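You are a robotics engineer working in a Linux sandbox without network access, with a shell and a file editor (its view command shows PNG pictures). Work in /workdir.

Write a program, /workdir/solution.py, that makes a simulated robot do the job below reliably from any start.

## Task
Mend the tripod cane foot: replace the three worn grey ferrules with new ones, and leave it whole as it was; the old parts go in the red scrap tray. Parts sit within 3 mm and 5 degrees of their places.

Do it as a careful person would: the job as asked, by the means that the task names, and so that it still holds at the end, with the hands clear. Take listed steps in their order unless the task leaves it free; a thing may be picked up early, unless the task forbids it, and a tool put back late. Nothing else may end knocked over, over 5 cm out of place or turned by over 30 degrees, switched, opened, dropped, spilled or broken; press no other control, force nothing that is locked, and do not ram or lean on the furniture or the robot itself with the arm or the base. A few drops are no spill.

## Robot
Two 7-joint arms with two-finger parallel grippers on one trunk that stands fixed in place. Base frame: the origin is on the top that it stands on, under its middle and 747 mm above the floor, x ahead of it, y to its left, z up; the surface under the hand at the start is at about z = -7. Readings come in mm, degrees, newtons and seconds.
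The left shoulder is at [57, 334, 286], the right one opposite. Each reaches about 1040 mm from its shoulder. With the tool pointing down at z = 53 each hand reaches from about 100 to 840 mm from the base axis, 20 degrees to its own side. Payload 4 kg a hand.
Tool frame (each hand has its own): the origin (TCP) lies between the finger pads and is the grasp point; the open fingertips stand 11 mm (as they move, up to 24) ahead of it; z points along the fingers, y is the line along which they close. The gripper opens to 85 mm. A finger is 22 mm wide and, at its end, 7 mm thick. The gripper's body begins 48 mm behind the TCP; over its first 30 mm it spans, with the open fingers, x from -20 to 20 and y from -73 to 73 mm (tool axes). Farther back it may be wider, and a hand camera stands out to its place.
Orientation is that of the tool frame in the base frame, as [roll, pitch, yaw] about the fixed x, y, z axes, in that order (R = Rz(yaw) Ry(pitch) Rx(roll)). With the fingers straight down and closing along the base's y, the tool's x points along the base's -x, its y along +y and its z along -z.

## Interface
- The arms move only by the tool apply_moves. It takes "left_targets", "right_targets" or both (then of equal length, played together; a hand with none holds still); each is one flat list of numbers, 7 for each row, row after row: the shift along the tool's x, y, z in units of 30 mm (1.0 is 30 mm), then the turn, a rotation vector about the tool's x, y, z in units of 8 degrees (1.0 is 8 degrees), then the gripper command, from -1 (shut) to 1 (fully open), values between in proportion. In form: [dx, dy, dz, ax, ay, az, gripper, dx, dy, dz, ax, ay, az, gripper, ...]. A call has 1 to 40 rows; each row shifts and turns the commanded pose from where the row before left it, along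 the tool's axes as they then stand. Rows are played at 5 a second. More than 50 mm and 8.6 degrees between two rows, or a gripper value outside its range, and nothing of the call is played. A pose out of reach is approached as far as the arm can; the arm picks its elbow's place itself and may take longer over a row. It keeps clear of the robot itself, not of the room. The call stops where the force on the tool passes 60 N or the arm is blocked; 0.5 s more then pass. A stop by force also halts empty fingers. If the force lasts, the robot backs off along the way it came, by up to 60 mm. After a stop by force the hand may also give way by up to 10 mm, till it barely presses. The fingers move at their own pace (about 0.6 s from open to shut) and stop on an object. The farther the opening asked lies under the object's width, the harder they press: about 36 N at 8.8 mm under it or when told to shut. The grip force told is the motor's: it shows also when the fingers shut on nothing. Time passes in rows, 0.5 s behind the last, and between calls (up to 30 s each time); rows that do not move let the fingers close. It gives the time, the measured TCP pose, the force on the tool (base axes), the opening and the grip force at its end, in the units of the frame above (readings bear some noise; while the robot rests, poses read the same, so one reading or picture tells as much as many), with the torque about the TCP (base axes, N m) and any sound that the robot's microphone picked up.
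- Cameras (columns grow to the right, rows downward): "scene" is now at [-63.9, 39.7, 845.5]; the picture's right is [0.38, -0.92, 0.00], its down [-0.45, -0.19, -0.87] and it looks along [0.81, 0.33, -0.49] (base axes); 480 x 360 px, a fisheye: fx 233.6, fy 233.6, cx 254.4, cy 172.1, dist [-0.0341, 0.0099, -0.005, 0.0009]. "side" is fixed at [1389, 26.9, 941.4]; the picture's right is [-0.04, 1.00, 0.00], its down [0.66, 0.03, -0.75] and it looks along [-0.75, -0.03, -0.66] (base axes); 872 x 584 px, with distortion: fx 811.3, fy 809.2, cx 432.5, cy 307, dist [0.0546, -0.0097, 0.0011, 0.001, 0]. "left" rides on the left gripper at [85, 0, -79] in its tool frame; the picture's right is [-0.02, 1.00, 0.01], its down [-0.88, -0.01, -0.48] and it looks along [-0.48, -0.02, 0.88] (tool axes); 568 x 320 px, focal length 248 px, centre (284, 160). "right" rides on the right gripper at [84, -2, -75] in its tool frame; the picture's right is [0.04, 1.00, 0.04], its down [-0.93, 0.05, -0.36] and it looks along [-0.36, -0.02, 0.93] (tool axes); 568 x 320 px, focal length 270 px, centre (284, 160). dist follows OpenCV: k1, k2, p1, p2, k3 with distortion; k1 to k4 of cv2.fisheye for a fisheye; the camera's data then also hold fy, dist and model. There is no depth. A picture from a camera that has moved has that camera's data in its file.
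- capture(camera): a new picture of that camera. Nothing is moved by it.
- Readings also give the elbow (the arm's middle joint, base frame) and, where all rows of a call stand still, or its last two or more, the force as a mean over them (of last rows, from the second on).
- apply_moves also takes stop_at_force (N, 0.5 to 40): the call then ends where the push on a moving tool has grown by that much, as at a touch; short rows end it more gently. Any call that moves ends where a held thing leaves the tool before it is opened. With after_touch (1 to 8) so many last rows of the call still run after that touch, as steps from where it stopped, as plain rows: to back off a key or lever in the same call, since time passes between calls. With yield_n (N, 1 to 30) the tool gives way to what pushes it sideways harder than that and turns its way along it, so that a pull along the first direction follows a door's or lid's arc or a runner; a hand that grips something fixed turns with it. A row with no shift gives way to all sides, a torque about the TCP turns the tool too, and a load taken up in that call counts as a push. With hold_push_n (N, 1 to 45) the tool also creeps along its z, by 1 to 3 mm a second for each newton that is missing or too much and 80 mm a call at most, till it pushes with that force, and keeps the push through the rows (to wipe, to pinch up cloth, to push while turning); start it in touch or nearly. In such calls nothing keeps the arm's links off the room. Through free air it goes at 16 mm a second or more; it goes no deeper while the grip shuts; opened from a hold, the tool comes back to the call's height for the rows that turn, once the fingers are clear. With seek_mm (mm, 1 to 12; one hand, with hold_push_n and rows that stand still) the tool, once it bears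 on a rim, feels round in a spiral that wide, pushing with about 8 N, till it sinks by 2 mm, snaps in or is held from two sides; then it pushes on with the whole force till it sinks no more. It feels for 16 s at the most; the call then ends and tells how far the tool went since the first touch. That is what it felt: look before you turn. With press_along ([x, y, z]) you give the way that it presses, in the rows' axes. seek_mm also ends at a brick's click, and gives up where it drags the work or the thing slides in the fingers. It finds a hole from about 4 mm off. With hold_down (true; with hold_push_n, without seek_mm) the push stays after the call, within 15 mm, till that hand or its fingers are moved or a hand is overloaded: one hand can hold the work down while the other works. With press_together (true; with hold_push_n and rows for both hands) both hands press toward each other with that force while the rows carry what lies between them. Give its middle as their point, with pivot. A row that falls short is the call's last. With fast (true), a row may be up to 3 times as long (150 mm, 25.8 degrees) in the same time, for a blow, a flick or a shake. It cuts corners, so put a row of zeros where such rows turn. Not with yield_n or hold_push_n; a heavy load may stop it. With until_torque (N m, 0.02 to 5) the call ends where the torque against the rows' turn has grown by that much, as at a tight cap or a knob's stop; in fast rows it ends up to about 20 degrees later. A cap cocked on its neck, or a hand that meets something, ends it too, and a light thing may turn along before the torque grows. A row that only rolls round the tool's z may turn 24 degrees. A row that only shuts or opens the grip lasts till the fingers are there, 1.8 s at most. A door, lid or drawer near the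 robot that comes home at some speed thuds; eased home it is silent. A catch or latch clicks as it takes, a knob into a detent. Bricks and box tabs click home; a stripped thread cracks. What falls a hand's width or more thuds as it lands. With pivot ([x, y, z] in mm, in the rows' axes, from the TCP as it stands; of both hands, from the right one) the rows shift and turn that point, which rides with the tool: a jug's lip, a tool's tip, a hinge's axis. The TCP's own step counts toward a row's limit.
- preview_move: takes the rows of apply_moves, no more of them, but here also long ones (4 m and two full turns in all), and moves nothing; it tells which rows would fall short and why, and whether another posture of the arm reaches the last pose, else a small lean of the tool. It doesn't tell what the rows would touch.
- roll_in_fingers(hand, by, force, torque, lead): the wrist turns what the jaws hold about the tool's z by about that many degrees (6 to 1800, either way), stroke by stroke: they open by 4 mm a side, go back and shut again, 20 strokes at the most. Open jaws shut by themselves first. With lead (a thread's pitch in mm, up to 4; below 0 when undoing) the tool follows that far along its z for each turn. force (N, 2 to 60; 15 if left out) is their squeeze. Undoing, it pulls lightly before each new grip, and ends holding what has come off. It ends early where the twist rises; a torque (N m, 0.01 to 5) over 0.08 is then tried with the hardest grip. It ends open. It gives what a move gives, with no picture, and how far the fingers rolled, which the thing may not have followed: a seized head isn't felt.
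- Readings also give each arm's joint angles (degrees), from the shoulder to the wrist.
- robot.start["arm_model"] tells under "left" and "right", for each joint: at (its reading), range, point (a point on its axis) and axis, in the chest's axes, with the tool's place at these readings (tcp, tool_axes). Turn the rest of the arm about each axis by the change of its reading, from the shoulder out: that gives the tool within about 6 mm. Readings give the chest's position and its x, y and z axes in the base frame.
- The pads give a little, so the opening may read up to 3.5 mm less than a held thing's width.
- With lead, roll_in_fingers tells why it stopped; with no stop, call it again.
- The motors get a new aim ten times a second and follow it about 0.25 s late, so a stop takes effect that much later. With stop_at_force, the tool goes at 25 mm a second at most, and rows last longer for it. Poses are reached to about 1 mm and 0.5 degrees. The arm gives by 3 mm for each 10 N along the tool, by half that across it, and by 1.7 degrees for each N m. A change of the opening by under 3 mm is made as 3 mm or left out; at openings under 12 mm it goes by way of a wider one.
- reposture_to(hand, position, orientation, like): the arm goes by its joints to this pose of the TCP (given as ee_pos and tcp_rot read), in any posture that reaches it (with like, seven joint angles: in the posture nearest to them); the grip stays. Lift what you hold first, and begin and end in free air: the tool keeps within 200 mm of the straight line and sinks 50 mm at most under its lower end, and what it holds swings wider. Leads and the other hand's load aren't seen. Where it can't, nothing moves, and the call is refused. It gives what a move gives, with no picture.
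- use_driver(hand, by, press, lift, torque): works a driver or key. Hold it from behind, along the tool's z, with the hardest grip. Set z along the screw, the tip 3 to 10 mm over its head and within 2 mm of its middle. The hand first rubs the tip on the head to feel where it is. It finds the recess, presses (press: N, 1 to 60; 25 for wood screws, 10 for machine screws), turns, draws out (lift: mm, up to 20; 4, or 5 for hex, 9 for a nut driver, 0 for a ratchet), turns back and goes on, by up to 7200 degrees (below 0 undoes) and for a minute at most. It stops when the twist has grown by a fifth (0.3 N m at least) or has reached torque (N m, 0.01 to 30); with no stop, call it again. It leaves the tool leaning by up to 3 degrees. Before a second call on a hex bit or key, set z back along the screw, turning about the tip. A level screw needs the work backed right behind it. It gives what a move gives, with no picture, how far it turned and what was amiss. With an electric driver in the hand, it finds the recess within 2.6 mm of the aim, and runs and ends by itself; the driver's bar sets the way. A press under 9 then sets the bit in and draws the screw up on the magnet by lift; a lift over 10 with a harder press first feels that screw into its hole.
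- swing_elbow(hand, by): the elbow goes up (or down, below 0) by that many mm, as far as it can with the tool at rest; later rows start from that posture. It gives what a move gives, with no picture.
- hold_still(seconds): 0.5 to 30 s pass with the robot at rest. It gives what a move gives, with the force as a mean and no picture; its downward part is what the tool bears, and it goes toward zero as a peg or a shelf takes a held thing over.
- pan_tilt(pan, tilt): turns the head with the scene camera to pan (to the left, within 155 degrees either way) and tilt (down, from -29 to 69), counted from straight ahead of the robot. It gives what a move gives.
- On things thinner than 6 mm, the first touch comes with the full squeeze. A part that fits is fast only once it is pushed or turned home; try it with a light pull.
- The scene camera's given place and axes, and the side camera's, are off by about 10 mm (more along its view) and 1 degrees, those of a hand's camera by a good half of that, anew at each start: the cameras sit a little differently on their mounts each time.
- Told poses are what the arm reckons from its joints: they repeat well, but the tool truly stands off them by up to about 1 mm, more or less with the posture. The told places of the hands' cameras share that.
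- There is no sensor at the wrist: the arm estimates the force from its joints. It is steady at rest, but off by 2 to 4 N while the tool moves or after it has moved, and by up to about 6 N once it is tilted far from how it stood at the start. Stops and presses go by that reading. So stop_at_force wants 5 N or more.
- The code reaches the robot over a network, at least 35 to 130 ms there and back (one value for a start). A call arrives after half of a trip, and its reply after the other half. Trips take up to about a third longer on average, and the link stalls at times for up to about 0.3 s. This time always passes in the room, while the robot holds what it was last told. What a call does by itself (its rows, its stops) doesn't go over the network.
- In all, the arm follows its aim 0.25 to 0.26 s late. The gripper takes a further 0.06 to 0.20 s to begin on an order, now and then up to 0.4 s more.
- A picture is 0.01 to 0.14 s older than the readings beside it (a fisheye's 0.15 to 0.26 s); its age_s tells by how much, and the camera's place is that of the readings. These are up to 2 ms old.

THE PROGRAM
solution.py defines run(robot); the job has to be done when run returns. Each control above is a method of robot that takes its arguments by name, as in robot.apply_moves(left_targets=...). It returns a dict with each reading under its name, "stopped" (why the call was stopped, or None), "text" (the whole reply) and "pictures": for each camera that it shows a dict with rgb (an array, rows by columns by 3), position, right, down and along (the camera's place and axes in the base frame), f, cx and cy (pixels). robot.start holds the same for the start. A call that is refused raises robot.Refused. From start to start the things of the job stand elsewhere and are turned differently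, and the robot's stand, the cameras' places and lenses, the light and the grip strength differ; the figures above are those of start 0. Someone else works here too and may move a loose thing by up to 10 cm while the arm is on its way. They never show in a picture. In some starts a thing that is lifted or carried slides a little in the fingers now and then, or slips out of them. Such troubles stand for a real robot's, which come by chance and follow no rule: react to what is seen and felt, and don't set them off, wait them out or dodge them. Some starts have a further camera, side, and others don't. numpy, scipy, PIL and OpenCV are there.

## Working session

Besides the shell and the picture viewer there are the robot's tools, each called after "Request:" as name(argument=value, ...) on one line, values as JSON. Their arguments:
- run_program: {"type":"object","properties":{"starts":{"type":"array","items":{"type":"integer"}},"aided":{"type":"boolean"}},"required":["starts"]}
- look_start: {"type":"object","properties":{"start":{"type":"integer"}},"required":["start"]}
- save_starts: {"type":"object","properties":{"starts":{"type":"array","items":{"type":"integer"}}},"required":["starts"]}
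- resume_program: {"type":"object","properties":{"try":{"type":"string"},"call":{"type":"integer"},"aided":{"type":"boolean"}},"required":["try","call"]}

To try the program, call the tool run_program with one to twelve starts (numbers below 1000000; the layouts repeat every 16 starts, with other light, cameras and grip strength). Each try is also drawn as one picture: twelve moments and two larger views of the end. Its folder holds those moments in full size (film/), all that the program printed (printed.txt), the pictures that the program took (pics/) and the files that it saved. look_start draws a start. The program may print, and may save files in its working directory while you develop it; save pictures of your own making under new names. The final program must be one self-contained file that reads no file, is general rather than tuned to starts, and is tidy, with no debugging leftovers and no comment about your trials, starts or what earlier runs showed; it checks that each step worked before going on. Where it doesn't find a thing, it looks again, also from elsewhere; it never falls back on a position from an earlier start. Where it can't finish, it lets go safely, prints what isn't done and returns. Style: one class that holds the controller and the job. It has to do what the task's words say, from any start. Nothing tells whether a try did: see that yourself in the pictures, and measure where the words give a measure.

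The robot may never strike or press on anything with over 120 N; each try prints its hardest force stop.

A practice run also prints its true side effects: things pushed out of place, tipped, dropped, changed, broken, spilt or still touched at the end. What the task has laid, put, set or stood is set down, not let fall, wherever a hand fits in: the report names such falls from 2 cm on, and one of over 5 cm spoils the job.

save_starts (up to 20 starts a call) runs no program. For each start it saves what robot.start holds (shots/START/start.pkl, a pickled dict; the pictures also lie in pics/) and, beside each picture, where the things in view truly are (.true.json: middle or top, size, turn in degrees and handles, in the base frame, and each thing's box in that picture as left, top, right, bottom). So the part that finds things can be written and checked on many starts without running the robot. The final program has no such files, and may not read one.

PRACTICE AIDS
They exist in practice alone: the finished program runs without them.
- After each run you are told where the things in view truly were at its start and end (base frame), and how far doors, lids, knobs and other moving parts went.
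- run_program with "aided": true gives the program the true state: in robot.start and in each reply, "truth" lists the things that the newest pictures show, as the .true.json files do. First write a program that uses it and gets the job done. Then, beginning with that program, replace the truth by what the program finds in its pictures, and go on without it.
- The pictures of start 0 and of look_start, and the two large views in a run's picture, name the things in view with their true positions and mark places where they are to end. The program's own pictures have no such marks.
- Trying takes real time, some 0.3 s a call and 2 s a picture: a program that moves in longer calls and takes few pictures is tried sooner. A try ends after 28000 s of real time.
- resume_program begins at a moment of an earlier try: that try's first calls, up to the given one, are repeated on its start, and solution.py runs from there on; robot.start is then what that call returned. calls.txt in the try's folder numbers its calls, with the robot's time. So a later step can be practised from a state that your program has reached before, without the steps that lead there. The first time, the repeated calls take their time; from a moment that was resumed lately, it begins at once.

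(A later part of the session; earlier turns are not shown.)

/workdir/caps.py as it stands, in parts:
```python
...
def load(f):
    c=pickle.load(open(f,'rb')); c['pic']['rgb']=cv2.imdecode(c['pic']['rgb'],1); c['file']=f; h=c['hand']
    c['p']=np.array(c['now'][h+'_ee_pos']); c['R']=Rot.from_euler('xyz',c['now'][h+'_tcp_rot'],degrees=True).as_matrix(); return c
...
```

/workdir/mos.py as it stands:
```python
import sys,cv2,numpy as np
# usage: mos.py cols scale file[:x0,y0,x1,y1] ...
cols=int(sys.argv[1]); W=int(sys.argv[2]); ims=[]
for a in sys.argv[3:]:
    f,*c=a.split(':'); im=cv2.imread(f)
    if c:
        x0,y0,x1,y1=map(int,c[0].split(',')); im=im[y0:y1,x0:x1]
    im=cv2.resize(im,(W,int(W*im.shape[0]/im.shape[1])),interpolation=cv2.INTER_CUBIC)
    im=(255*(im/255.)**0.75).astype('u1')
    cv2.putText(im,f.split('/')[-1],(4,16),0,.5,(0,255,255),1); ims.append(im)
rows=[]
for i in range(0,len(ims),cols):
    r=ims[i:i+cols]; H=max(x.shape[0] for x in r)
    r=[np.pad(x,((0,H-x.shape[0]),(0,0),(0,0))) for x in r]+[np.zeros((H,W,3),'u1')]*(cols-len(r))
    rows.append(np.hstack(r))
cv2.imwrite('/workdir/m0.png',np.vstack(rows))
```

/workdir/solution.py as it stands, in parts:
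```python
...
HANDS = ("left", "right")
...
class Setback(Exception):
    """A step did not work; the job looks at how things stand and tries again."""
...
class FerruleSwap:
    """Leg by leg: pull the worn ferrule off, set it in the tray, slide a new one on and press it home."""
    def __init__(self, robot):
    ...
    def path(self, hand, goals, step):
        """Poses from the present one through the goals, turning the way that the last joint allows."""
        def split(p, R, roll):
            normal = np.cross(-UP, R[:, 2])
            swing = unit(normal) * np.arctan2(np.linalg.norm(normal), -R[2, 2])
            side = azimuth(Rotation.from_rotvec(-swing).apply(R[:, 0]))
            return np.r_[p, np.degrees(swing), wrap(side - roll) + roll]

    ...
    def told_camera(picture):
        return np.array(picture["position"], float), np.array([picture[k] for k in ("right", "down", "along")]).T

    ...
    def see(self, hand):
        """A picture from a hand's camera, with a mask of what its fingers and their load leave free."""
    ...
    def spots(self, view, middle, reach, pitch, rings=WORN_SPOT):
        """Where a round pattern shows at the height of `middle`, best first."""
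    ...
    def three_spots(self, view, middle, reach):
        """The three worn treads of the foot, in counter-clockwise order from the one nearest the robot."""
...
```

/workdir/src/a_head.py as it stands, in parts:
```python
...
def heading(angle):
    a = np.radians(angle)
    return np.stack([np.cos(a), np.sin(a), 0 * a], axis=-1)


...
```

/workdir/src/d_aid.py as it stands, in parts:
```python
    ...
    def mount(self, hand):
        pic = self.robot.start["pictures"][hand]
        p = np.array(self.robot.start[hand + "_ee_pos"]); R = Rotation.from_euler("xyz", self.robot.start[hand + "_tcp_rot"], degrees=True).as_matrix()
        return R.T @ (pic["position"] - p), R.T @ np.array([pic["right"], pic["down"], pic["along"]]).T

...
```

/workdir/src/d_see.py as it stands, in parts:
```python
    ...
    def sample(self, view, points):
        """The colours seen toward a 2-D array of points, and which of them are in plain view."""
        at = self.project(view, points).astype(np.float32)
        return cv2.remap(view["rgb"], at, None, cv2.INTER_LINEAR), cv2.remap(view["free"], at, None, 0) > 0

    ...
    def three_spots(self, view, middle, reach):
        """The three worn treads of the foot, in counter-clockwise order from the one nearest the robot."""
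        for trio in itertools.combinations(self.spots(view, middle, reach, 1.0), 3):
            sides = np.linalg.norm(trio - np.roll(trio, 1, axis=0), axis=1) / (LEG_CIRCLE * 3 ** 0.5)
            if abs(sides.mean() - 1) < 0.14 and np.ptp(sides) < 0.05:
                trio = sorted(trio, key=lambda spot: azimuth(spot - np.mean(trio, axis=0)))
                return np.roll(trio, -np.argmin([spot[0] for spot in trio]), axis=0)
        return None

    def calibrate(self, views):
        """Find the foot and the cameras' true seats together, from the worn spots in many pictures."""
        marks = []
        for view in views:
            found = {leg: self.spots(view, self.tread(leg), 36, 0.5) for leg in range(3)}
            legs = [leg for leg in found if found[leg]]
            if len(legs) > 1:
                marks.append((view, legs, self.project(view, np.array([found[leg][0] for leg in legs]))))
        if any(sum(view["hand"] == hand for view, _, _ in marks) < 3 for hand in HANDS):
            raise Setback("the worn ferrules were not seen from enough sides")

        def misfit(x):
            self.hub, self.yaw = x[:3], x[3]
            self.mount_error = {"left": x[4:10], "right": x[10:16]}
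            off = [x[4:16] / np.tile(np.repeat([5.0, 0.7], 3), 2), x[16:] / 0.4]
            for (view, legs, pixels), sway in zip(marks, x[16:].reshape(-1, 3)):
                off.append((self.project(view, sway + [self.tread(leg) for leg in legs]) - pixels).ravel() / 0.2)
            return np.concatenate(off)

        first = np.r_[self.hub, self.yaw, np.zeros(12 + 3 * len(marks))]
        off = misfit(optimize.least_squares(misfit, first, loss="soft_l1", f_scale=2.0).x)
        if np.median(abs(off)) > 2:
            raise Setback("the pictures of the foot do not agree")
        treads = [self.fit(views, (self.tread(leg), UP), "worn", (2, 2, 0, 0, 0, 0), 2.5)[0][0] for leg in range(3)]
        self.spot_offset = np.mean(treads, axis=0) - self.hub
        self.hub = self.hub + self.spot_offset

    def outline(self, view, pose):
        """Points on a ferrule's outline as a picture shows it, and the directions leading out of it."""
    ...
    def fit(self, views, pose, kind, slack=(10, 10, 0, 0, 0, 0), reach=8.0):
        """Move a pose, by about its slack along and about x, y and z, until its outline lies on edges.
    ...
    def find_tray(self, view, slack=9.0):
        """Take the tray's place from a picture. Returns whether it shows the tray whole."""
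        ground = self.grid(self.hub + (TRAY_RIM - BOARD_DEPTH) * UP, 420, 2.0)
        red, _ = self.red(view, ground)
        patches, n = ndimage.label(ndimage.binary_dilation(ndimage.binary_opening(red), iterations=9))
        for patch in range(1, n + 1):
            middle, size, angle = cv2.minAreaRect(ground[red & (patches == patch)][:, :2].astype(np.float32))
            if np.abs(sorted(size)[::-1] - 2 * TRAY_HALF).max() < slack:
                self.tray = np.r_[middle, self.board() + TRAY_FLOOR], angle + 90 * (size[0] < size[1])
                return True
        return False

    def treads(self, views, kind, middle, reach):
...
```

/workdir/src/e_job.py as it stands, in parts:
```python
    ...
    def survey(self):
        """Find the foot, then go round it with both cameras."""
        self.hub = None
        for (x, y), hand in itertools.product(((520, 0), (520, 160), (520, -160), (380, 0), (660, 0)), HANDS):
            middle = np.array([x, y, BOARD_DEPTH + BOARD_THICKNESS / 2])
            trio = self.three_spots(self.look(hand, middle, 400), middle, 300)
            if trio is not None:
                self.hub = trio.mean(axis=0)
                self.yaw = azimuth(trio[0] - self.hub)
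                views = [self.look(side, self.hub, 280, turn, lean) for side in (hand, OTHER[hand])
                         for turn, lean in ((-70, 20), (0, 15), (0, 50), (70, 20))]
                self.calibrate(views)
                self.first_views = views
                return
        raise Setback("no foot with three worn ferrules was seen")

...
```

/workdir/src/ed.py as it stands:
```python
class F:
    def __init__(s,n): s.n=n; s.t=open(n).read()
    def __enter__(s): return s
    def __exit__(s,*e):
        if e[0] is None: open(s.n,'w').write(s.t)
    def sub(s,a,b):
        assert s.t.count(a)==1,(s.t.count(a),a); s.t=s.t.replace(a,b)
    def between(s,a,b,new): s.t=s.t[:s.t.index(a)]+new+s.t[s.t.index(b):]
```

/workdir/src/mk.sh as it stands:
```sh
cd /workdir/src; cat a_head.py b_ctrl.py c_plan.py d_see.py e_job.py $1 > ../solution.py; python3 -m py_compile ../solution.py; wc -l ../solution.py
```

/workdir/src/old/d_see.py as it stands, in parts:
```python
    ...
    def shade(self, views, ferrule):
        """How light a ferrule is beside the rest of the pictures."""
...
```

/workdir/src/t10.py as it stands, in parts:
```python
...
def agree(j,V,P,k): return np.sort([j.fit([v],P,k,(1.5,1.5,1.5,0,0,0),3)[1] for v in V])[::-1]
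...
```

```bash
cd /workdir; cat src/c_plan.py
```

```text
    # ------------------------------------------------------------------ planning

    @staticmethod
    def posture(hand, p, R):
        """Elbow, wrist, and the wrist's bend and roll, for one tool pose or many."""
        wrist = p - WRIST * R[..., 2]
        line = unit(wrist - SHOULDER[hand])
        span = np.linalg.norm(wrist - SHOULDER[hand], axis=-1, keepdims=True)
        along = np.minimum((UPPER_ARM ** 2 + span ** 2 - FOREARM ** 2) / (2 * span), UPPER_ARM - 1)
        outward = unit(np.cross(UP, line))
        swivel = np.radians(SWIVEL * SIDE[hand])
        bulge = np.cos(swivel) * np.cross(line, outward) + np.sin(swivel) * outward
        elbow = SHOULDER[hand] + along * line + np.sqrt(UPPER_ARM ** 2 - along ** 2) * bulge
        forearm = np.einsum("...i,...ij->...j", unit(wrist - elbow), R)
        return elbow, wrist, np.degrees(np.arccos(forearm[..., 2])), azimuth(forearm)

    def joint_angles(self, hand, p, R):
        """The seven joint angles of that posture."""
        elbow, wrist, bend, roll = self.posture(hand, p, R)
        upper, fore = unit(elbow - SHOULDER[hand]), unit(wrist - elbow)
        hinges = np.cross(UP, upper), np.cross(upper, fore), np.cross(fore, R[:, 2])
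        twists = [SIDE[hand] * np.degrees(np.arctan2(np.cross(a, b) @ link, a @ b))
                  for a, b, link in zip(hinges, hinges[1:], (upper, fore))]
        return np.array([-SIDE[hand] * azimuth(upper), np.degrees(np.arccos(upper[2])), twists[0],
                         np.degrees(np.arccos(upper @ fore)), twists[1], bend, -SIDE[hand] * roll])

    def strain(self, hand, p, R):
        """Cost of poses near the arm's limits."""
        _, wrist, bend, roll = self.posture(hand, p, R)
        span = np.linalg.norm(wrist - SHOULDER[hand], axis=-1)
        excess = [(span - 640) / 15, (340 - span) / 12, (bend - 98) / 3, (35 - bend) / 5, (abs(roll) - 115) / 9]
        return sum(over(x) ** 2 for x in excess)

    def strength(self, hand, p, R):
        """The upward pull that the joints' torque limits leave beside the arm's own weight."""
        shoulder = SHOULDER[hand]
        elbow, wrist, _, _ = self.posture(hand, p, R)
        upper, fore = elbow - shoulder, wrist - elbow
        weights = [(22.8, shoulder + 0.51 * upper), (15.8, elbow + 0.58 * fore), (21.9, wrist + 0.44 * (p - wrist))]
        joints = [(shoulder, np.cross(UP, upper), 39e3, 0), (shoulder, upper, 39e3, 1),
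                  (elbow, np.cross(upper, fore), 39e3, 1), (elbow, fore, 9e3, 2),
                  (wrist, np.cross(fore, p - wrist), 9e3, 2)]
        pulls = []
        for point, axis, limit, first in joints:
            arm = np.cross(UP, unit(axis))
            lever = dot(p - point, arm)
            own = sum(weight * dot(centre - point, arm) for weight, centre in weights[first:])
            pulls.append((limit - own * np.sign(lever)) / np.maximum(abs(lever), 1.0))
        return np.min(pulls, axis=0)

    @staticmethod
    def fingertip(opening):
        return 24 - 13 * (max(opening, 0) / 85) ** 2.7

    def body(self, hand, p, R, opening):
        """Balls (x, y, z, radius) that cover the hand and forearm at each pose; the fingertips come first."""
        tip, y = self.fingertip(opening), opening / 2
        knuckle = 42 + opening / 8
        half = [(x, y + 4, tip - z, 4.5) for z in (4, 14) for x in (-7, 7)]
        half += [(x, y + 7, tip - 28, 8) for x in (-4, 4)] + [(0, y + 16, -22, 16), (0, y / 2 + 33, -45, 21)]
        half += [(0, knuckle, -72, 23), (0, 15, -70, 24), (58, 27, -153, 25)]
        balls = [(x, s * y, z, r) for x, y, z, r in half for s in (-1, 1)]
        balls += [(81, 0, -98, 21), (62, 0, -122, 20), (-38, 0, -98, 24), (-38, 0, -110, 23)]
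        balls += [(0, 0, z, 46) for z in (-118, -150, -185, -220, -255)] + [(0, 0, -WRIST, 75)]
        balls = np.array(balls, float)
        elbow, wrist, _, _ = self.posture(hand, p, R)
        forearm = np.stack([wrist + part * (elbow - wrist) for part in (0.3, 0.6, 0.9)], axis=1)
        centres = np.concatenate([p[:, None] + np.einsum("nij,kj->nki", R, balls[:, :3]), forearm], axis=1)
        return np.dstack([centres, np.tile(np.r_[balls[:, 3], 55, 55, 55], (len(p), 1))])

    @staticmethod
    def gap(bodies, balls):
        apart = cdist(bodies[..., :3].reshape(-1, 3), balls[:, :3]) - balls[:, 3]
        return (apart.min(axis=1).reshape(bodies.shape[:2]) - bodies[..., 3]).min(axis=1)

    @staticmethod
    def tightness(gap):
        return over(16 - gap) ** 2 / 20 + 8 * over(2 - gap)

    def board(self):
        return self.hub[2] - BOARD_DEPTH

    def spoke(self, leg):
        return heading(self.yaw + 120.0 * leg)

    def tread(self, leg):
        return self.hub + LEG_CIRCLE * self.spoke(leg)

    def in_tray(self, along, across):
        middle, angle = self.tray
        return middle + along * heading(angle) + across * heading(angle + 90)

    def lay_out(self):
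        """Note the flat places on the board, opposite the tray, and take what stands beyond the tray to be tall."""
        self.bench = self.hub, self.yaw
        along, across = self.spoke(0), heading(self.yaw + 90)
        across *= np.sign(across @ (self.tray[0] - self.hub))
        self.stands = [self.hub - BOARD_DEPTH * UP - a * across + b * along for a in (120, 200) for b in (-95, 0, 95)]
        self.wall = [(*self.tray[0] + 135 * across + b * along + z * UP, 32)
                     for b in range(-256, 257, 32) for z in (35, 80)]

    @staticmethod
    def cover(ferrule):
        tread, axis = ferrule
        return [(*tread - 9 * axis, HEAD + 2), (*tread - 27 * axis, NECK + 3)]

    def obstacles(self, but=None):
        """Balls that cover the things on the board, without the ferrule or leg whose tread is at `but`."""
        def other(tread):
            return but is None or np.linalg.norm(tread - but) > 20

        balls = [(*self.hub + r * heading(self.yaw + 45 + a) - (DISC_DEPTH + depth) * UP, size)
                 for r, n, depth, size in DISC_AND_BLOCK for a in np.arange(n) * 360 / n]
        for leg in range(3):
            tread = self.tread(leg)
            if other(tread):
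                balls += [(*tread - TUBE_DEPTH * UP - r * self.spoke(leg), 10) for r in range(8, 70, 14)]
                balls += [(*tread - depth * UP, 10) for depth in range(17, 60, 13)]
                if self.wears[leg] != "bare":
                    balls += self.cover((tread, UP))
        balls += [ball for ferrule in self.spares + self.scrap if other(ferrule[0]) for ball in self.cover(ferrule)]
        long, short = TRAY_HALF - 2
        rim = [(a, s * short) for a in np.linspace(-long, long, 18) for s in (-1, 1)]
        rim += [(s * long, b) for b in np.linspace(-short, short, 13) for s in (-1, 1)]
        balls += [(*self.in_tray(a, b) + (TRAY_RIM - TRAY_FLOOR - 4) * UP, 5) for a, b in rim]
        return np.array(balls + self.wall)

    @staticmethod
    def lowest_tip(lean):
        """The lowest point of the shut fingertips in the tool frame."""
        return np.array([-10.0 * np.sign(lean), 0, 24])

    def hold(self, lean, ferrule):
        """Where in the tool frame to hold a ferrule, by the angle between the tool and its axis."""
        axis = np.array([np.sin(np.radians(lean)), 0, -np.cos(np.radians(lean))])
        if ferrule[1][2] > 0.7:
            return (3 if self.is_on_leg(ferrule) else 8) * UP + 6 * axis, axis
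        return 15 * UP + (7 if ferrule[1][2] > -0.7 else 27) * axis, axis

    @staticmethod
    def spins(held, ferrule, step=15):
        """The tool poses round a ferrule's axis that put the held pose onto it."""
        spin = Rotation.from_rotvec(np.outer(np.arange(0, 360, step), UP), degrees=True).as_matrix()
        R = frame(ferrule[1]) @ spin @ frame(held[1]).T
        return ferrule[0] - R @ held[0], R

    def rate(self, hand, held, ferrule):
        """Those poses and what each costs in reach and in clearance, on the way in as well."""
        p, R = self.spins(held, ferrule)
        cost = self.strain(hand, p, R) + over(0.93 + R[:, 2, 2]) * 8
        near = (cost < FEASIBLE) & (R[:, 2, 2] < -0.55)
        cost[~near] += 10 * FEASIBLE
        for failed, at, turn in self.failed[-3:]:
            cost += 4 * (failed == hand) * (np.linalg.norm(p - at, axis=1) < 15) * (np.sum(R * turn, axis=(1, 2)) > 2.7)
        if near.any():
            bodies, balls = self.body(hand, p[near], R[near], OPEN), self.obstacles(ferrule[0])
            back = np.pad(unit(UP - R[near, :, 2]), ((0, 0), (0, 1)))[:, None]
            sweep = [bodies + by * back for by in (0, 30, 65)] + [self.body(hand, p[near], R[near], 2 * NECK + 5)]
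            gap = np.min([self.gap(stage, balls) for stage in sweep], axis=0)
            low = bodies[..., 2] - bodies[..., 3]
            gap = np.minimum(gap, low[:, 12:].min(axis=1) - self.board())
            headroom = np.min([self.gap(self.cover(ferrule) + by * back, balls) for by in (15, 30, 65)], axis=0)
            sunk = self.floor(ferrule) + 1 - low[:, :12].min(axis=1)
            cost[near] += self.tightness(gap) + 10 * over(sunk) + 15 * over(-5 - headroom)
        return p, R, cost

    def best(self, hand, held, ferrules):
        """The cheapest (cost, tool pose, ferrule pose) for a held pose and a choice of places."""
        choices = []
        for ferrule in ferrules:
            p, R, cost = self.rate(hand, held, ferrule)
            cost += abs(self.posture(hand, p, R)[3]) / 400
            i = np.argmin(cost)
            choices.append((cost[i], (p[i], R[i]), ferrule))
        return min(choices, key=lambda choice: choice[0])

    def plan_carry(self, ferrule, places):
        """The cheapest (cost, hand, lean, grasp pose) to take a ferrule to one of the places."""
        tilt = np.degrees(np.arccos(np.clip(ferrule[1][2], -1, 1)))
        plans = [(np.inf, None, None, None)]
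        for hand, lean in itertools.product(HANDS, range(-170, 181, 10)):
            if abs(abs(lean) - tilt) < 57:
                held = self.hold(lean, ferrule)
                cost, grasp, _ = self.best(hand, held, [ferrule])
                cost += abs(lean - 20) / 50
                if cost < min(plan[0] for plan in plans):
                    plans.append((cost + self.best(hand, held, places)[0], hand, lean, grasp))
        return min(plans, key=lambda plan: plan[0])

    def plan_shove(self, ferrule):
        """The cheapest (cost, hand, first pose, stroke) for shut fingertips to push a ferrule into the open."""
        balls = self.obstacles(ferrule[0])
        turns = [(orient(side, lean), lean) for side in range(0, 360, 20) for lean in (-50, -30, -10, 10, 30, 50)]
        R, tips = np.array([R for R, _ in turns]), np.array([R @ self.lowest_tip(lean) for R, lean in turns])
        spot = self.middle(ferrule) * LEVEL + (max(self.floor(ferrule), self.board()) + 6) * UP
        plans = []
        for hand, way, behind in itertools.product(HANDS, heading(range(0, 360, 20)), (28, 37)):
            p = spot - behind * way - tips * UP - 24 * R[:, :, 2] * LEVEL
            bodies, back = self.body(hand, p, R, 0), np.pad(unit(UP - R[:, :, 2]), ((0, 0), (0, 1)))[:, None]
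            gap, jam = np.min([self.gap(bodies + by * back, self.obstacles()) for by in (0, 30, 65)], axis=0), 0
            for shift in range(0, 61, 12):
                stroke = (behind - 24 + shift) * way
                gap = np.minimum(gap, self.gap(bodies + np.r_[stroke, 0], balls))
                lifted = [self.cover((ferrule[0] + shift * way + z * UP, ferrule[1])) for z in (0, 30, 65)]
                room = self.gap(np.array(lifted), balls)
                if shift > 0:
                    jam = max(jam, -7 - room[0])
                    cost = self.strain(hand, p, R) + self.tightness(gap + 3) + 6 * jam + 2.5 * over(20 - room.min())
                    cost += 2 * over(min(self.inset(ferrule), 25) - self.inset((ferrule[0] + shift * way, ferrule[1])))
                    i = np.argmin(cost)
                    plans.append((cost[i] + shift / 20, hand, (p[i], R[i]), stroke))
        return min(plans, key=lambda plan: plan[0])

    def tray_places(self, axes=(UP,)):
        """Poses, with these axes, at the free places in the tray."""
        grounds = [self.in_tray(a, b) for a in (-48, 0, 48) for b in (-14, 14)]
        room = [min([np.linalg.norm((ground - self.middle(old)) * LEVEL) for old in self.scrap + self.spares] + [42])
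                for ground in grounds]
        return [self.resting(ground, axis) for ground, free in zip(grounds, room) if free == max(room) for axis in axes]

    def bench_places(self, axes, but=None):
        """Poses, with these axes, at the flat places that are free."""
        points = np.array([[(*stand + HEAD * UP, 0)] for stand in self.stands])
        room = np.minimum(self.gap(points, self.obstacles(but)), 25)
        room -= [100 * self.is_in_tray(stand) for stand in self.stands]
        return [self.resting(self.stands[i], axis) for i in np.flatnonzero(room == room.max()) for axis in axes]

    def is_on_leg(self, ferrule):
        return ferrule[0][2] > self.hub[2] - 20

    def is_in_tray(self, point):
        middle, angle = self.tray
        return all(abs(heading([angle, angle + 90]) @ (point - middle)) < TRAY_HALF - 8)

    def inset(self, ferrule):
        """How far a loose ferrule's middle is inside the board's edge."""
        middle, angle = self.bench
        return min(BOARD_HALF - abs(heading([angle, angle + 90]) @ (self.middle(ferrule) - middle)))

    @staticmethod
    def middle(ferrule):
        return ferrule[0] - HEIGHT / 2 * ferrule[1]

    def floor(self, ferrule):
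        """The height of what a loose ferrule rests on."""
        return min(self.board() + TRAY_FLOOR, ferrule[0][2] - self.resting(0 * UP, ferrule[1])[0][2])

    @staticmethod
    def resting(ground, axis):
        """The pose of a ferrule with that axis whose middle is over a point of the ground it rests on."""
        across, rise = np.sqrt(over(1 - axis[2] ** 2)), HEIGHT / 2 * axis[2]
        return ground + max(NECK * across + rise, HEAD * across - rise) * UP + HEIGHT / 2 * axis, axis

    def tube_holds(self, leg):
        """Poses that grip the level part of a leg, and their own costs."""
        holds = []
        for turn, lean, roll, inset in itertools.product((0, 180), range(10, 51, 8), (-10, 0, 10), (25, 31)):
            R = orient(azimuth(self.spoke(leg)) + turn, -lean if turn else lean, roll)
            p = self.tread(leg) - inset * self.spoke(leg) - TUBE_DEPTH * UP - (17.5 + lean / 10) * R[:, 2]
            holds.append((p, R, abs(roll) / 4 + (inset - 25) / 6 + abs(lean - 30) / 20))
        return [np.array(x) for x in zip(*holds)]

    def disc_holds(self, leg):
        """Poses that set the shut fingertips on the disc, opposite a leg, and their own costs."""
        holds = []
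        for side, lean in itertools.product(range(0, 360, 15), (-30, -20, -10, 10, 20, 30)):
            R = orient(side, lean)
            corner = R @ self.lowest_tip(lean)
            holds.append((self.hub - 27 * self.spoke(leg) - DISC_DEPTH * UP - corner, R, abs(lean) / 20))
        return [np.array(x) for x in zip(*holds)]

    def plan_pair(self, leg, pulling):
        """The hand to work on a leg's ferrule, its lean and turn, and the pose in which the other holds the foot."""
        ferrule = (self.tread(leg), UP)
        hp, hR, own = self.tube_holds(leg) if pulling else self.disc_holds(leg)
        plans = []
        for hand in HANDS:
            holders = self.body(OTHER[hand], hp, hR, 30 if pulling else 0)
            held_cost = own + self.strain(OTHER[hand], hp, hR)
            held_cost += self.tightness(self.gap(holders[:, 12:], self.obstacles(ferrule[0])))
            for lean in range(-40, 51, 10):
                held = self.hold(lean, ferrule)
                held = held if pulling else (self.lowest_tip(lean), held[1])
                p, R, cost = self.rate(hand, held, ferrule)
                if pulling:
                    cost += over(62 - self.strength(hand, p, R)) ** 2 / 15
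                    cost += self.best(hand, held, self.tray_places())[0] / 2
                for i in np.argsort(cost)[:10]:
                    worker = self.body(hand, p[i:i + 1], R[i:i + 1], OPEN)[0]
                    total = cost[i] + (lean < 0) + held_cost + self.tightness(self.gap(holders, worker) - 4)
                    j = np.argmin(total)
                    plans.append((total[j], hand, held, R[i], (hp[j], hR[j])))
        return min(plans, key=lambda plan: plan[0])
```

```bash
cd /workdir; cat src/t13.py; echo ------; cat src/off.py; echo -----; ls runs/029_start8006 runs/029_start8006/pics | head -80; cat runs/029_start8006/pics/008_left.json; head -40 runs/029_start8006/calls.txt | cut -c1-200
```

```text
from off import *
import json,glob
import solution as S
d=pickle.load(open('/workdir/runs/025_start6403/cap_134.pkl','rb'))
j=S.FerruleSwap.__new__(S.FerruleSwap); vars(j).update(d['state']); j.now=dict(d['now']); j.first_views=[]
class R:
    def capture(s,camera): return {'pictures':{camera:s.pic}}
j.robot=R()
def view(f):
    h=f.split('_')[-1][:-4]; c=json.load(open(f[:-3]+'json')); c=c.get('camera',c)
    pic=dict(c,rgb=cv2.imread(f)[...,::-1]); pic['position']=np.array(pic['position'])
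    place,axes=j.told_camera(pic); Rm=axes@j.mount[h][1].T; p=place-Rm@j.mount[h][0]
    j.now[h+'_ee_pos']=p; j.now[h+'_tcp_rot']=S.Rotation.from_matrix(Rm).as_euler('xyz',True); j.now[h+'_grip_width']=85
    j.robot.pic=pic; v=j.see(h); v['name']=f[-13:]; return v
fs=sorted(glob.glob('/workdir/runs/024_start6403/pics/*.png'))
fs=[f for f in fs if int(f.split('/')[-1][:3])>=313]
for k in range(3):
    views=[view(f) for f in fs[18*k:18*k+18]]
    for n in (4,8,10,12,14,16,18):
        print(k,n,j.locate_foot(views[:n]),j.hub.round(1),round(j.yaw,1))
    for kind in ('worn','new'): print(kind,np.round(j.treads(views,kind,j.hub,215)).tolist())
------
# offline harness on recorded captures
import sys,time,pickle,glob,os; sys.path.insert(0,'/workdir')
exec(''.join(open('/workdir/src/'+f).read() for f in('a_head.py','b_ctrl.py','c_plan.py','d_see.py')))
from caps import caps,mosaic
np.set_printoptions(suppress=True,linewidth=200,precision=2)
class Fake:
    start=pickle.load(open('/workdir/shots/14/start.pkl','rb'))
    def capture(s,camera): return s.start
def view(j,c):
    j.now=c['now']; j.robot.capture=lambda camera:{'pictures':{camera:c['pic']}}; j.held=dict(c['state']['held']); return j.see(c['hand'])
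def true(c,kind=''): return [t for t in c['truth'] if 'ferrule' in t['name'] and t['name'].startswith(kind)]
def calibrated(d,verbose=False):
    C=caps(d); j=FerruleSwap(Fake()); V=[view(j,c) for c in C if c['where'].startswith('survey')]
    if os.path.exists(d+'/cal.pkl') and not verbose:
        j.hub,j.yaw,j.mount_error=pickle.load(open(d+'/cal.pkl','rb'))
        j.spot_offset=np.mean([j.fit(V,(j.tread(l),UP),'worn',(2,2,0,0,0,0),2.5)[0][0]-j.tread(l) for l in range(3)],0); j.hub=j.hub+j.spot_offset; return j,C,V
    T=[j.three_spots(v,np.array([520.,0,112]),300) for v in V]; t=[t for t in T if t is not None][0]
    j.hub=t.mean(0); j.yaw=azimuth(t[0]-j.hub); r=j.calibrate(V)
    pickle.dump((j.hub,j.yaw,j.mount_error),open(d+'/cal.pkl','wb'))
    if verbose:
        off,marks=r; W=np.array([t['centre'] for t in true(C[3],'worn')]); n=12+3*len(marks)
        print(d[-9:],"".join("-+"[t is not None] for t in T),''.join(str(len(m[1])) for m in marks),'err',j.hub-W.mean(0)-18.7*UP,'sway %.2f px %.2f'%(off[12:n].std()*.4,off[n:].std()*.2),*j.mount_error.values())
    return j,C,V
RUNS=[d for d in sorted(glob.glob('/workdir/runs/01[345]*')) if len(glob.glob(d+'/cap*'))>20]
rng=np.random.default_rng(0)
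def restore(c):
    j=FerruleSwap(Fake()); vars(j).update(c['state']); j.now=c['now']; return j
def stocks(d):
    "groups of consecutive take_stock captures after the survey"
    G=[[]]
    for c in caps(d):
        if c['where'].startswith('take_stock/look'): G[-1].append(c)
        elif G[-1]: G.append([])
    return [g for g in G if g]
def draw(j,v,P,text=''):
    pts,nr=j.outline(v,P); px=j.project(v,pts); c=px.mean(0); s=90/np.ptp(px,axis=0).max()
    im=cv2.warpAffine(v['rgb'],np.array([[s,0,75-s*c[0]],[0,s,75-s*c[1]]]),(150,150)).astype('u1'); fr=j.sample(v,pts[None])[1][0]
    for p,f in zip((px-c)*s+75,fr): cv2.circle(im,tuple(np.round(p).astype(int)),0,(0,255,0) if f else (255,0,0),-1)
    cv2.putText(im,text,(2,12),0,.4,(255,255,0)); return im
-----
runs/029_start8006:
calls.txt
film
film.png
pics
printed.txt
solution.py

runs/029_start8006/pics:
000_left.json
000_left.png
000_right.json
000_right.png
000_scene.json
000_scene.png
000_side.json
000_side.png
001_left.json
001_left.png
002_right.json
002_right.png
008_left.json
008_left.png
011_left.json
011_left.png
013_left.json
013_left.png
015_left.json
015_left.png
020_left.json
020_left.png
024_right.json
024_right.png
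028_right.json
028_right.png
030_right.json
030_right.png
033_right.json
033_right.png
037_left.json
037_left.png
040_left.json
040_left.png
043_left.json
043_left.png
045_left.json
045_left.png
050_left.json
050_left.png
054_right.json
054_right.png
057_right.json
057_right.png
060_right.json
060_right.png
062_right.json
062_right.png
066_left.json
066_left.png
070_left.json
070_left.png
072_left.json
072_left.png
075_left.json
075_left.png
080_left.json
080_left.png
085_right.json
085_right.png
087_right.json
087_right.png
089_right.json
089_right.png
092_right.json
092_right.png
{"position": [502.7, 29.4, 512.0], "right": [-0.8292, -0.5565, -0.0538], "down": [-0.559, 0.827, 0.0604], "along": [0.0108, 0.0801, -0.9967], "f": 269.1, "cx": 284.0, "cy": 160.0, "age_s": 0.02}1 0.1 s capture
2 0.1 s capture
3 8.6 s reposture_to
4 18.1 s reposture_to
5 21.0 s apply_moves
6 21.1 s capture
7 23.7 s apply_moves
8 23.7 s capture
9 25.5 s apply_moves
10 25.6 s capture
11 28.2 s apply_moves
12 28.3 s capture
13 30.6 s apply_moves
14 32.0 s swing_elbow
15 33.8 s apply_moves
16 33.8 s capture
17 37.0 s apply_moves
18 40.7 s apply_moves
19 40.8 s capture
20 43.0 s apply_moves
21 44.1 s apply_moves
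22 44.2 s capture
23 46.2 s apply_moves
24 46.2 s capture
25 48.8 s apply_moves
26 48.9 s capture
27 52.3 s apply_moves
28 55.2 s apply_moves
29 55.3 s capture
30 57.9 s apply_moves
31 59.4 s swing_elbow
32 59.5 s capture
33 61.3 s apply_moves
34 61.3 s capture
35 63.9 s apply_moves
36 64.0 s capture
37 66.2 s apply_moves
38 67.6 s swing_elbow
39 69.4 s apply_moves
40 69.4 s capture
```

View /workdir/runs/029_start8006/pics/008_left.png

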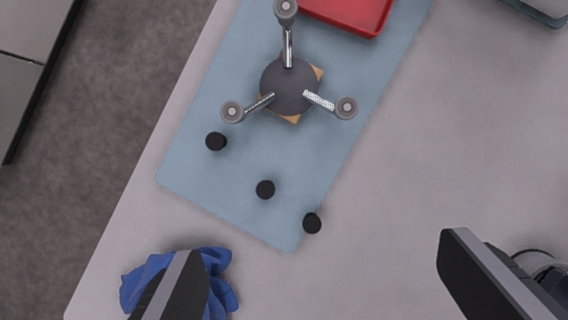

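```bash
cd /workdir/src; cat > pv.py <<'E'
# views from the pictures of any run
import sys,json,glob,pickle,time; sys.path.insert(0,'/workdir')
import numpy as np, cv2
import solution as S
np.set_printoptions(suppress=True,linewidth=200,precision=1)
def pic(f):
    c=json.load(open(f[:-3]+'json')); c=c.get('camera',c)
    p=dict(c,rgb=cv2.imread(f)[...,::-1]); p['position']=np.array(p['position']); return p
class R:
    def capture(s,camera): return {'pictures':{camera:s.pic}}
def job(run):
    j=S.FerruleSwap.__new__(S.FerruleSwap)
    class Fk:
        start=pickle.load(open('/workdir/shots/14/start.pkl','rb'))
        def capture(s,camera): return s.start
    j.__init__(Fk()); j.now=dict(j.now); j.robot=R(); return j
def view(j,f):
    h=f.split('_')[-1][:-4]; p=pic(f)
    place,axes=j.told_camera(p); Rm=axes@j.mount[h][1].T; q=place-Rm@j.mount[h][0]
    j.now[h+'_ee_pos']=q; j.now[h+'_tcp_rot']=S.Rotation.from_matrix(Rm).as_euler('xyz',True); j.now[h+'_grip_width']=85
    j.robot.pic=p; v=j.see(h); v['name']=f; return v
def files(run): return [f for f in sorted(glob.glob(run+'/pics/*.png')) if int(f.split('/')[-1][:3])>2]
E
cat > t14.py <<'E'
from pv import *
run='/workdir/runs/029_start8006'
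j=job(run); m=np.array([520,0,112.])
for f in files(run)[::9]:
    v=view(j,f); print(f); print(np.array(j.spots(v,m,300,1.0))); print(j.three_spots(v,m,300))
E
python3 t14.py; cat ../runs/029_start8006/printed.txt; python3 ../mos.py 3 568 $(ls ../runs/029_start8006/pics/0{08,11,13,15,20,24,28,30,33}_*.png); ls -la m0.png ../m0.png
```

```text
/workdir/runs/029_start8006/pics/008_left.png
[[474.6 -54.4 112. ]
 [612.9  44.6 112. ]
 [778.7  32.2 112. ]
 [788.9 150.  112. ]
 [758.9 -31.1 112. ]
 [714.3 182.4 112. ]
 [576.8  -8.7 112. ]
 [753.2  62.7 112. ]
 [526.3 151.1 112. ]]
[[612.9  44.6 112. ]
 [778.7  32.2 112. ]
 [714.3 182.4 112. ]]
/workdir/runs/029_start8006/pics/037_left.png
[[612.8  44.2 112. ]
 [474.6 -54.7 112. ]
 [777.2  31.6 112. ]
 [757.8 -31.6 112. ]
 [787.7 149.2 112. ]
 [755.9 242.2 112. ]
 [713.  182.  112. ]
 [731.2 -20.  112. ]
 [709.2 168.6 112. ]
 [751.3  62.3 112. ]]
[[612.8  44.2 112. ]
 [777.2  31.6 112. ]
 [713.  182.  112. ]]
/workdir/runs/029_start8006/pics/066_left.png
[[ 474.7  -54.4  112. ]
 [ 612.8   44.4  112. ]
 [ 777.8   31.6  112. ]
 [ 757.5  -31.2  112. ]
 [ 787.6  149.4  112. ]
 [ 713.3  181.4  112. ]
 [ 752.1   62.8  112. ]
 [ 375.9 -113.1  112. ]
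 [ 756.9  242.   112. ]
 [ 731.2  -19.7  112. ]
 [ 494.3  -42.3  112. ]]
[[612.8  44.4 112. ]
 [777.8  31.6 112. ]
 [713.3 181.4 112. ]]
Setback: the worn ferrules were not seen from enough sides
Setback: the worn ferrules were not seen from enough sides
Setback: the worn ferrules were not seen from enough sides
Not done: 3 of the legs lack a new ferrule that is pressed home; 3 of the worn ferrules are not in the scrap tray
-rw-r--r-- 1 agent agent 2202005 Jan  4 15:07 ../m0.pngls: cannot access 'm0.png': No such file or directory
```

```bash
cd /workdir/src; ls -d ../runs/02[3-9]* | wc -l; cat > t15.py <<'E'
from pv import *
m=np.array([520,0,112.])
rows=[]
for run in sorted(glob.glob('/workdir/runs/02[3489]*')):
    fs=files(run)
    if len(fs)<9: continue
    j=job(run); v=view(j,fs[0])
    sp=j.spots(v,m,300,1.0); t=j.three_spots(v,m,300)
    out=[]
    for s in sp:
        pose,share=j.fit([v],(s,S.UP),'worn',(4,4,0,0,0,0),4)
        ring=lambda r: j.sample(v,(s+r*S.heading(np.arange(0,360,30)))[None])[0].mean()
        c=np.log((ring(2)+10)/(ring(5.6)+10))
        intrio=t is not None and np.min(np.linalg.norm(t-s,axis=1))<1
        out.append('%s%.2f/%.2f'%('*' if intrio else '',share,c))
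    print(run[-13:],' '.join(out))
E
python3 t15.py
```

```text
47
023_start4800 *0.81/0.40 *0.63/0.40 *0.73/0.40 0.23/0.06 0.24/0.07 0.13/0.02 0.19/0.06 0.15/0.03 0.10/0.08 0.17/0.07 0.13/0.06
023_start4801 *0.83/0.34 *0.55/0.34 *0.72/0.33 0.20/0.06 0.29/0.07 0.12/0.02 0.17/0.06 0.15/0.06 0.15/0.07 0.00/0.02 0.13/0.05 0.21/0.06 0.21/0.05 0.03/0.01 0.26/0.07
023_start4802 *0.65/0.42 *0.60/0.40 *0.54/0.38 0.24/0.08 0.21/0.06 0.20/0.10 0.25/0.08 0.17/0.07 0.18/0.69 0.00/0.01 0.28/0.05 0.15/0.07 0.25/0.06 0.19/0.07 0.21/0.08
023_start4803 *0.65/0.40 *0.76/0.42 *0.64/0.39 0.26/0.08 0.25/0.08 0.21/0.07 0.21/0.43 0.24/0.08
023_start4804 *0.79/0.30 *0.62/0.32 *0.56/0.32 0.17/0.08 0.20/0.07 0.18/0.51 0.22/0.05 0.18/0.08 0.12/0.05 0.20/0.05 0.19/0.05 0.15/0.07 0.14/0.04 0.16/0.06 0.00/0.01
023_start4805 *0.48/0.32 *0.49/0.30 *0.62/0.31 0.23/0.06 0.16/0.06 0.19/0.07 0.14/0.05 0.17/0.05 0.17/0.06 0.08/0.01 0.15/0.08 0.00/0.01 0.07/0.05
023_start4806 *0.48/0.28 *0.70/0.29 *0.43/0.29 0.29/0.05 0.22/0.06 0.24/0.06 0.13/0.05 0.06/0.05 0.15/0.04 0.33/0.29 0.21/0.04 0.17/0.04 0.00/0.01 0.00/0.01 0.17/0.03
023_start4807 *0.80/0.36 *0.69/0.39 *0.79/0.37 0.29/0.07 0.11/0.07 0.15/0.08 0.17/0.07 0.15/0.06 0.10/0.07 0.09/0.01 0.00/0.01 0.16/0.05 0.20/0.05
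023_start4809 0.67/0.35 0.71/0.32 0.22/0.05 0.16/0.06 0.19/0.05 0.19/0.04
023_start4811 *0.73/0.33 *0.65/0.33 *0.58/0.30 0.19/0.06 0.20/0.06 0.20/0.04 0.00/0.01 0.00/0.02 0.13/0.05 0.10/0.04 0.26/0.36
023_start4813 *0.48/0.40 *0.72/0.40 *0.55/0.34 0.20/0.08 0.22/0.06 0.26/0.07 0.18/0.06 0.20/0.06 0.20/0.07 0.20/0.07 0.21/0.09 0.23/0.07 0.23/0.05
023_start4815 *0.80/0.38 *0.63/0.40 *0.80/0.39 0.16/0.09 0.22/0.07 0.00/0.01 0.19/0.07 0.15/0.07 0.17/0.06 0.17/0.06 0.20/0.07
024_start6400 *0.58/0.36 *0.74/0.36 *0.54/0.37 0.32/0.06 0.21/0.08 0.20/0.09 0.00/0.02 0.19/0.09 0.19/0.10 0.25/0.06 0.19/0.06 0.00/0.02 0.20/0.08 0.05/0.03 0.00/0.01
024_start6401 *0.71/0.37 *0.91/0.38 *0.81/0.40 0.20/0.07 0.25/0.07 0.15/0.07 0.08/0.06 0.11/0.06 0.15/0.08 0.28/0.07 0.13/0.06 0.13/0.06 0.08/0.07 0.15/0.05 0.21/0.05
024_start6402 *0.79/0.38 *0.56/0.40 *0.62/0.40 0.25/0.08 0.31/0.07 0.29/0.06 0.18/0.07 0.31/0.11 0.14/0.06 0.00/0.02 0.25/0.48 0.13/0.06
024_start6403 *0.55/0.31 *0.65/0.31 *0.80/0.30 0.25/0.07 0.26/0.06 0.14/0.05 0.24/0.06 0.23/0.43
024_start6404 *0.66/0.44 *0.85/0.46 *0.68/0.46 0.26/0.07 0.14/0.10 0.15/0.08 0.15/0.06 0.14/0.06 0.08/0.06 0.17/0.06 0.11/0.06 0.11/0.07 0.21/0.06 0.19/0.06 0.18/0.06
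024_start6405 *0.62/0.35 *0.46/0.35 *0.41/0.34 0.27/0.07 0.10/0.06 0.13/0.07 0.15/0.08 0.28/0.06 0.14/0.07 0.16/0.05 0.24/0.06 0.00/0.01 0.15/0.05 0.17/0.05 0.00/0.01
024_start6406 *0.59/0.39 *0.60/0.34 *0.58/0.37 0.20/0.08 0.25/0.08 0.10/0.07 0.22/0.46 0.30/0.07 0.33/0.07 0.00/0.03 0.00/0.02 0.00/0.02 0.20/0.04 0.16/0.08
024_start6407 *0.52/0.44 *0.76/0.44 *0.82/0.43 0.26/0.07 0.19/0.10 0.14/0.07 0.19/0.06 0.18/0.07 0.00/0.01 0.15/0.07 0.18/0.06 0.24/0.06 0.26/0.07 0.15/0.07 0.20/0.06
024_start6408 *0.57/0.35 *0.56/0.32 *0.60/0.33 0.26/0.07 0.22/0.08 0.14/0.08 0.17/0.06 0.17/0.05 0.17/0.06 0.24/0.04 0.18/0.05 0.10/0.01
024_start6410 *0.38/0.26 *0.50/0.25 *0.68/0.25 0.23/0.06 0.12/0.06 0.23/0.07 0.10/0.05 0.09/0.05 0.15/0.02 0.14/0.04 0.11/0.05 0.14/0.39 0.15/0.06 0.09/0.03 0.11/0.04
024_start6412 *0.38/0.32 *0.50/0.33 *0.51/0.32 0.25/0.08 0.24/0.07 0.00/0.02 0.21/0.27 0.17/0.08 0.30/0.05 0.31/0.06 0.20/0.45 0.00/0.02
024_start6414 *0.65/0.34 *0.63/0.35 *0.67/0.35 0.19/0.06 0.15/0.02 0.19/0.06 0.10/0.01 0.10/0.04 0.10/0.07 0.12/0.02 0.00/0.01 0.00/0.02
028_start1600 *0.77/0.36 *0.74/0.36 *0.58/0.34 0.30/0.06 0.10/0.07 0.19/0.05
028_start3202 *0.60/0.35 *0.69/0.32 *0.50/0.32 0.23/0.07 0.18/0.06 0.26/0.06 0.14/0.08 0.11/0.05 0.16/0.05 0.09/0.06 0.23/0.05
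028_start4802 *0.51/0.41 *0.67/0.39 *0.64/0.42 0.26/0.07 0.18/0.10 0.23/0.06 0.31/0.08 0.27/0.07 0.22/0.06 0.24/0.07 0.13/0.07 0.11/0.44 0.14/0.07 0.20/0.09 0.18/0.06
028_start6403 *0.50/0.31 *0.65/0.31 *0.80/0.30 0.22/0.07 0.26/0.06 0.14/0.05 0.24/0.06 0.22/0.43
028_start6404 *0.69/0.44 *0.84/0.46 *0.64/0.46 0.26/0.07 0.14/0.10 0.15/0.08 0.15/0.06 0.14/0.06 0.11/0.06 0.16/0.06 0.11/0.06 0.11/0.07 0.21/0.06 0.19/0.06 0.18/0.06
028_start6407 *0.38/0.44 *0.72/0.40 *0.82/0.41 0.17/0.07 0.19/0.10 0.00/0.01 0.17/0.06 0.18/0.07 0.24/0.07 0.17/0.07 0.27/0.07 0.26/0.04 0.20/0.06 0.23/0.07 0.19/0.06
028_start6414 *0.70/0.36 *0.60/0.34 *0.60/0.34 0.18/0.06 0.25/0.05 0.08/0.06 0.11/0.01 0.25/0.56 0.04/0.06 0.15/0.04 0.18/0.02 0.10/0.04 0.14/0.02
029_start8000 *0.46/0.29 *0.62/0.29 *0.65/0.29 0.21/0.06 0.22/0.05 0.16/0.04 0.12/0.05 0.10/0.04 0.11/0.04 0.09/0.04 0.00/0.01 0.00/0.01 0.23/0.04 0.13/0.06 0.10/0.04
029_start8002 *0.59/0.34 *0.88/0.32 *0.71/0.34 0.26/0.06 0.13/0.06 0.10/0.07 0.11/0.06 0.12/0.06 0.14/0.08 0.10/0.07
029_start8003 *0.58/0.32 *0.45/0.31 *0.58/0.31 0.24/0.07 0.18/0.08 0.20/0.06 0.08/0.08 0.13/0.06 0.15/0.06 0.17/0.06 0.20/0.06 0.15/0.05 0.00/0.01 0.14/0.04 0.10/0.01
029_start8004 *0.61/0.36 *0.72/0.34 *0.76/0.34 0.24/0.07 0.32/0.06 0.16/0.09 0.15/0.07 0.10/0.07 0.16/0.06 0.13/0.06 0.14/0.06 0.27/0.49 0.18/0.08 0.13/0.05 0.13/0.05
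029_start8005 *0.63/0.30 *0.62/0.32 *0.52/0.30 0.20/0.07 0.16/0.05 0.23/0.06 0.15/0.06 0.15/0.61 0.00/0.01 0.09/0.05 0.19/0.07 0.15/0.06 0.00/0.01 0.19/0.05 0.17/0.05
029_start8006 0.77/0.29 *0.48/0.27 *0.18/0.06 0.14/0.07 0.20/0.07 *0.10/0.05 0.25/0.47 0.23/0.05 0.03/0.01
029_start8007 *0.47/0.50 *0.51/0.46 *0.77/0.49 0.23/0.08 0.18/0.08 0.29/0.06 0.18/0.06 0.22/0.05 0.21/0.09 0.17/0.06 0.28/0.07 0.00/0.01 0.15/0.05 0.22/0.54 0.22/0.06
029_start8009 *0.68/0.32 *0.43/0.31 *0.51/0.32 0.13/0.07 0.00/0.01 0.11/0.05 0.00/0.01 0.33/0.04 0.21/0.06 0.00/0.01 0.16/0.05 0.18/0.08 0.00/0.01
029_start8011 *0.67/0.46 *0.69/0.47 *0.43/0.46 0.37/0.08 0.31/0.06 0.17/0.07 0.28/0.08 0.24/0.49 0.13/0.10 0.00/0.01
029_start8013 *0.65/0.34 *0.38/0.30 *0.45/0.33 0.11/0.56 0.25/0.07 0.14/0.07 0.13/0.08 0.14/0.05 0.21/0.05 0.17/0.06 0.08/0.07 0.13/0.07 0.17/0.04 0.16/0.05 0.16/0.05
029_start8015 *0.78/0.46 *0.75/0.40 *0.93/0.39 0.21/0.10 0.27/0.07 0.15/0.07 0.13/0.06 0.24/0.07 0.12/0.08
029_start8019 *0.46/0.27 *0.59/0.27 *0.62/0.23 0.21/0.07 0.23/0.07 0.13/0.07 0.23/0.05 0.20/0.06 0.19/0.06
```

```bash
cd /workdir/src; cat > /tmp/e.py <<'E'
import sys; sys.path.insert(0,'/workdir/src')
from ed import F
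with F('d_see.py') as f:
    f.sub('''        for trio in itertools.combinations(self.spots(view, middle, reach, 1.0), 3):
''','''        def shade(spot, radius):
            return self.sample(view, spot + radius * heading([range(0, 360, 30)]))[0].mean() + 10

        spots = [spot for spot in self.spots(view, middle, reach, 1.0) if shade(spot, 2) > 1.14 * shade(spot, 5.6)]
        for trio in itertools.combinations(spots, 3):
''')
    f.sub('''        """Find the foot and the cameras' true seats together, from the worn spots in many pictures."""
''','''        """Find the foot and the cameras' true seats from the worn spots. Returns whether the pictures agree."""
''')
    f.sub('''            raise Setback("the worn ferrules were not seen from enough sides")
''','''            return False
''')
    f.sub('''            raise Setback("the pictures of the foot do not agree")
''','''            return False
''')
    f.sub('''        self.hub = self.hub + self.spot_offset
''','''        self.hub = self.hub + self.spot_offset
        return True
''')
with F('e_job.py') as f:
    f.sub('''        """Find the foot, then go round it with both cameras."""
        self.hub = None
''','''        """Find the foot, then go round it with both cameras. Where either fails, look again from elsewhere."""
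''')
    f.sub('''                self.calibrate(views)
                self.first_views = views
                return
''','''                if self.calibrate(views):
                    self.first_views = views
                    return
            self.hub, self.mount_error = None, dict.fromkeys(HANDS, np.zeros(6))
''')
E
python3 /tmp/e.py && sh mk.sh && awk 'length>120' ../solution.py; cat > t16.py <<'E'
from pv import *
m=np.array([520,0,112.])
for run in sorted(glob.glob('/workdir/runs/02[3489]*')):
    fs=files(run)
    if len(fs)<9: continue
    j=job(run); v=view(j,fs[0]); t=j.three_spots(v,m,300)
    print(run[-13:],None if t is None else t.mean(0),end='; ')
E
python3 t16.py
```

```text
1316 ../solution.py
023_start4800 [564.5  -9.8 112. ]; 023_start4801 [456.5 -25.9 112. ]; 023_start4802 [499.3 -46.5 112. ]; 023_start4803 [551.3  11.3 112. ]; 023_start4804 [470.8 -23.3 112. ]; 023_start4805 [544.5 -12.4 112. ]; 023_start4806 [569.5 -45.3 112. ]; 023_start4807 [493.1 -50.3 112. ]; 023_start4809 None; 023_start4811 [554.   29.3 112. ]; 023_start4813 [500.6  -7.  112. ]; 023_start4815 [468.  -16.1 112. ]; 024_start6400 [562.8 -12.7 112. ]; 024_start6401 [469. -24. 112.]; 024_start6402 [492.3 -34.8 112. ]; 024_start6403 [558.3  18.6 112. ]; 024_start6404 [474.1 -15.9 112. ]; 024_start6405 [540.6 -14.9 112. ]; 024_start6406 [573.6 -46.6 112. ]; 024_start6407 [498.  -52.2 112. ]; 024_start6408 [512.2  14.3 112. ]; 024_start6410 [522.5 -24.7 112. ]; 024_start6412 [544.4  93.9 112. ]; 024_start6414 [556.1 -55.2 112. ]; 028_start1600 [569.3 -11.1 112. ]; 028_start3202 [500.7 -29.2 112. ]; 028_start4802 [499.3 -46.5 112. ]; 028_start6403 [558.3  18.6 112. ]; 028_start6404 [474.1 -15.9 112. ]; 028_start6407 [497.9 -52.2 112. ]; 028_start6414 [556.  -55.6 112. ]; 029_start8000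 [569.8 -12.2 112. ]; 029_start8002 [494.3 -38.  112. ]; 029_start8003 [553.1  16.9 112. ]; 029_start8004 [463.6 -18.  112. ]; 029_start8005 [547.8 -13.4 112. ]; 029_start8006 None; 029_start8007 [498.7 -48.9 112. ]; 029_start8009 [562.7 -35.9 112. ]; 029_start8011 [551.2  23.5 112. ]; 029_start8013 [492.2  -6.6 112. ]; 029_start8015 [467.7 -17.  112. ]; 029_start8019 [561.9   7.3 112. ]; 
```

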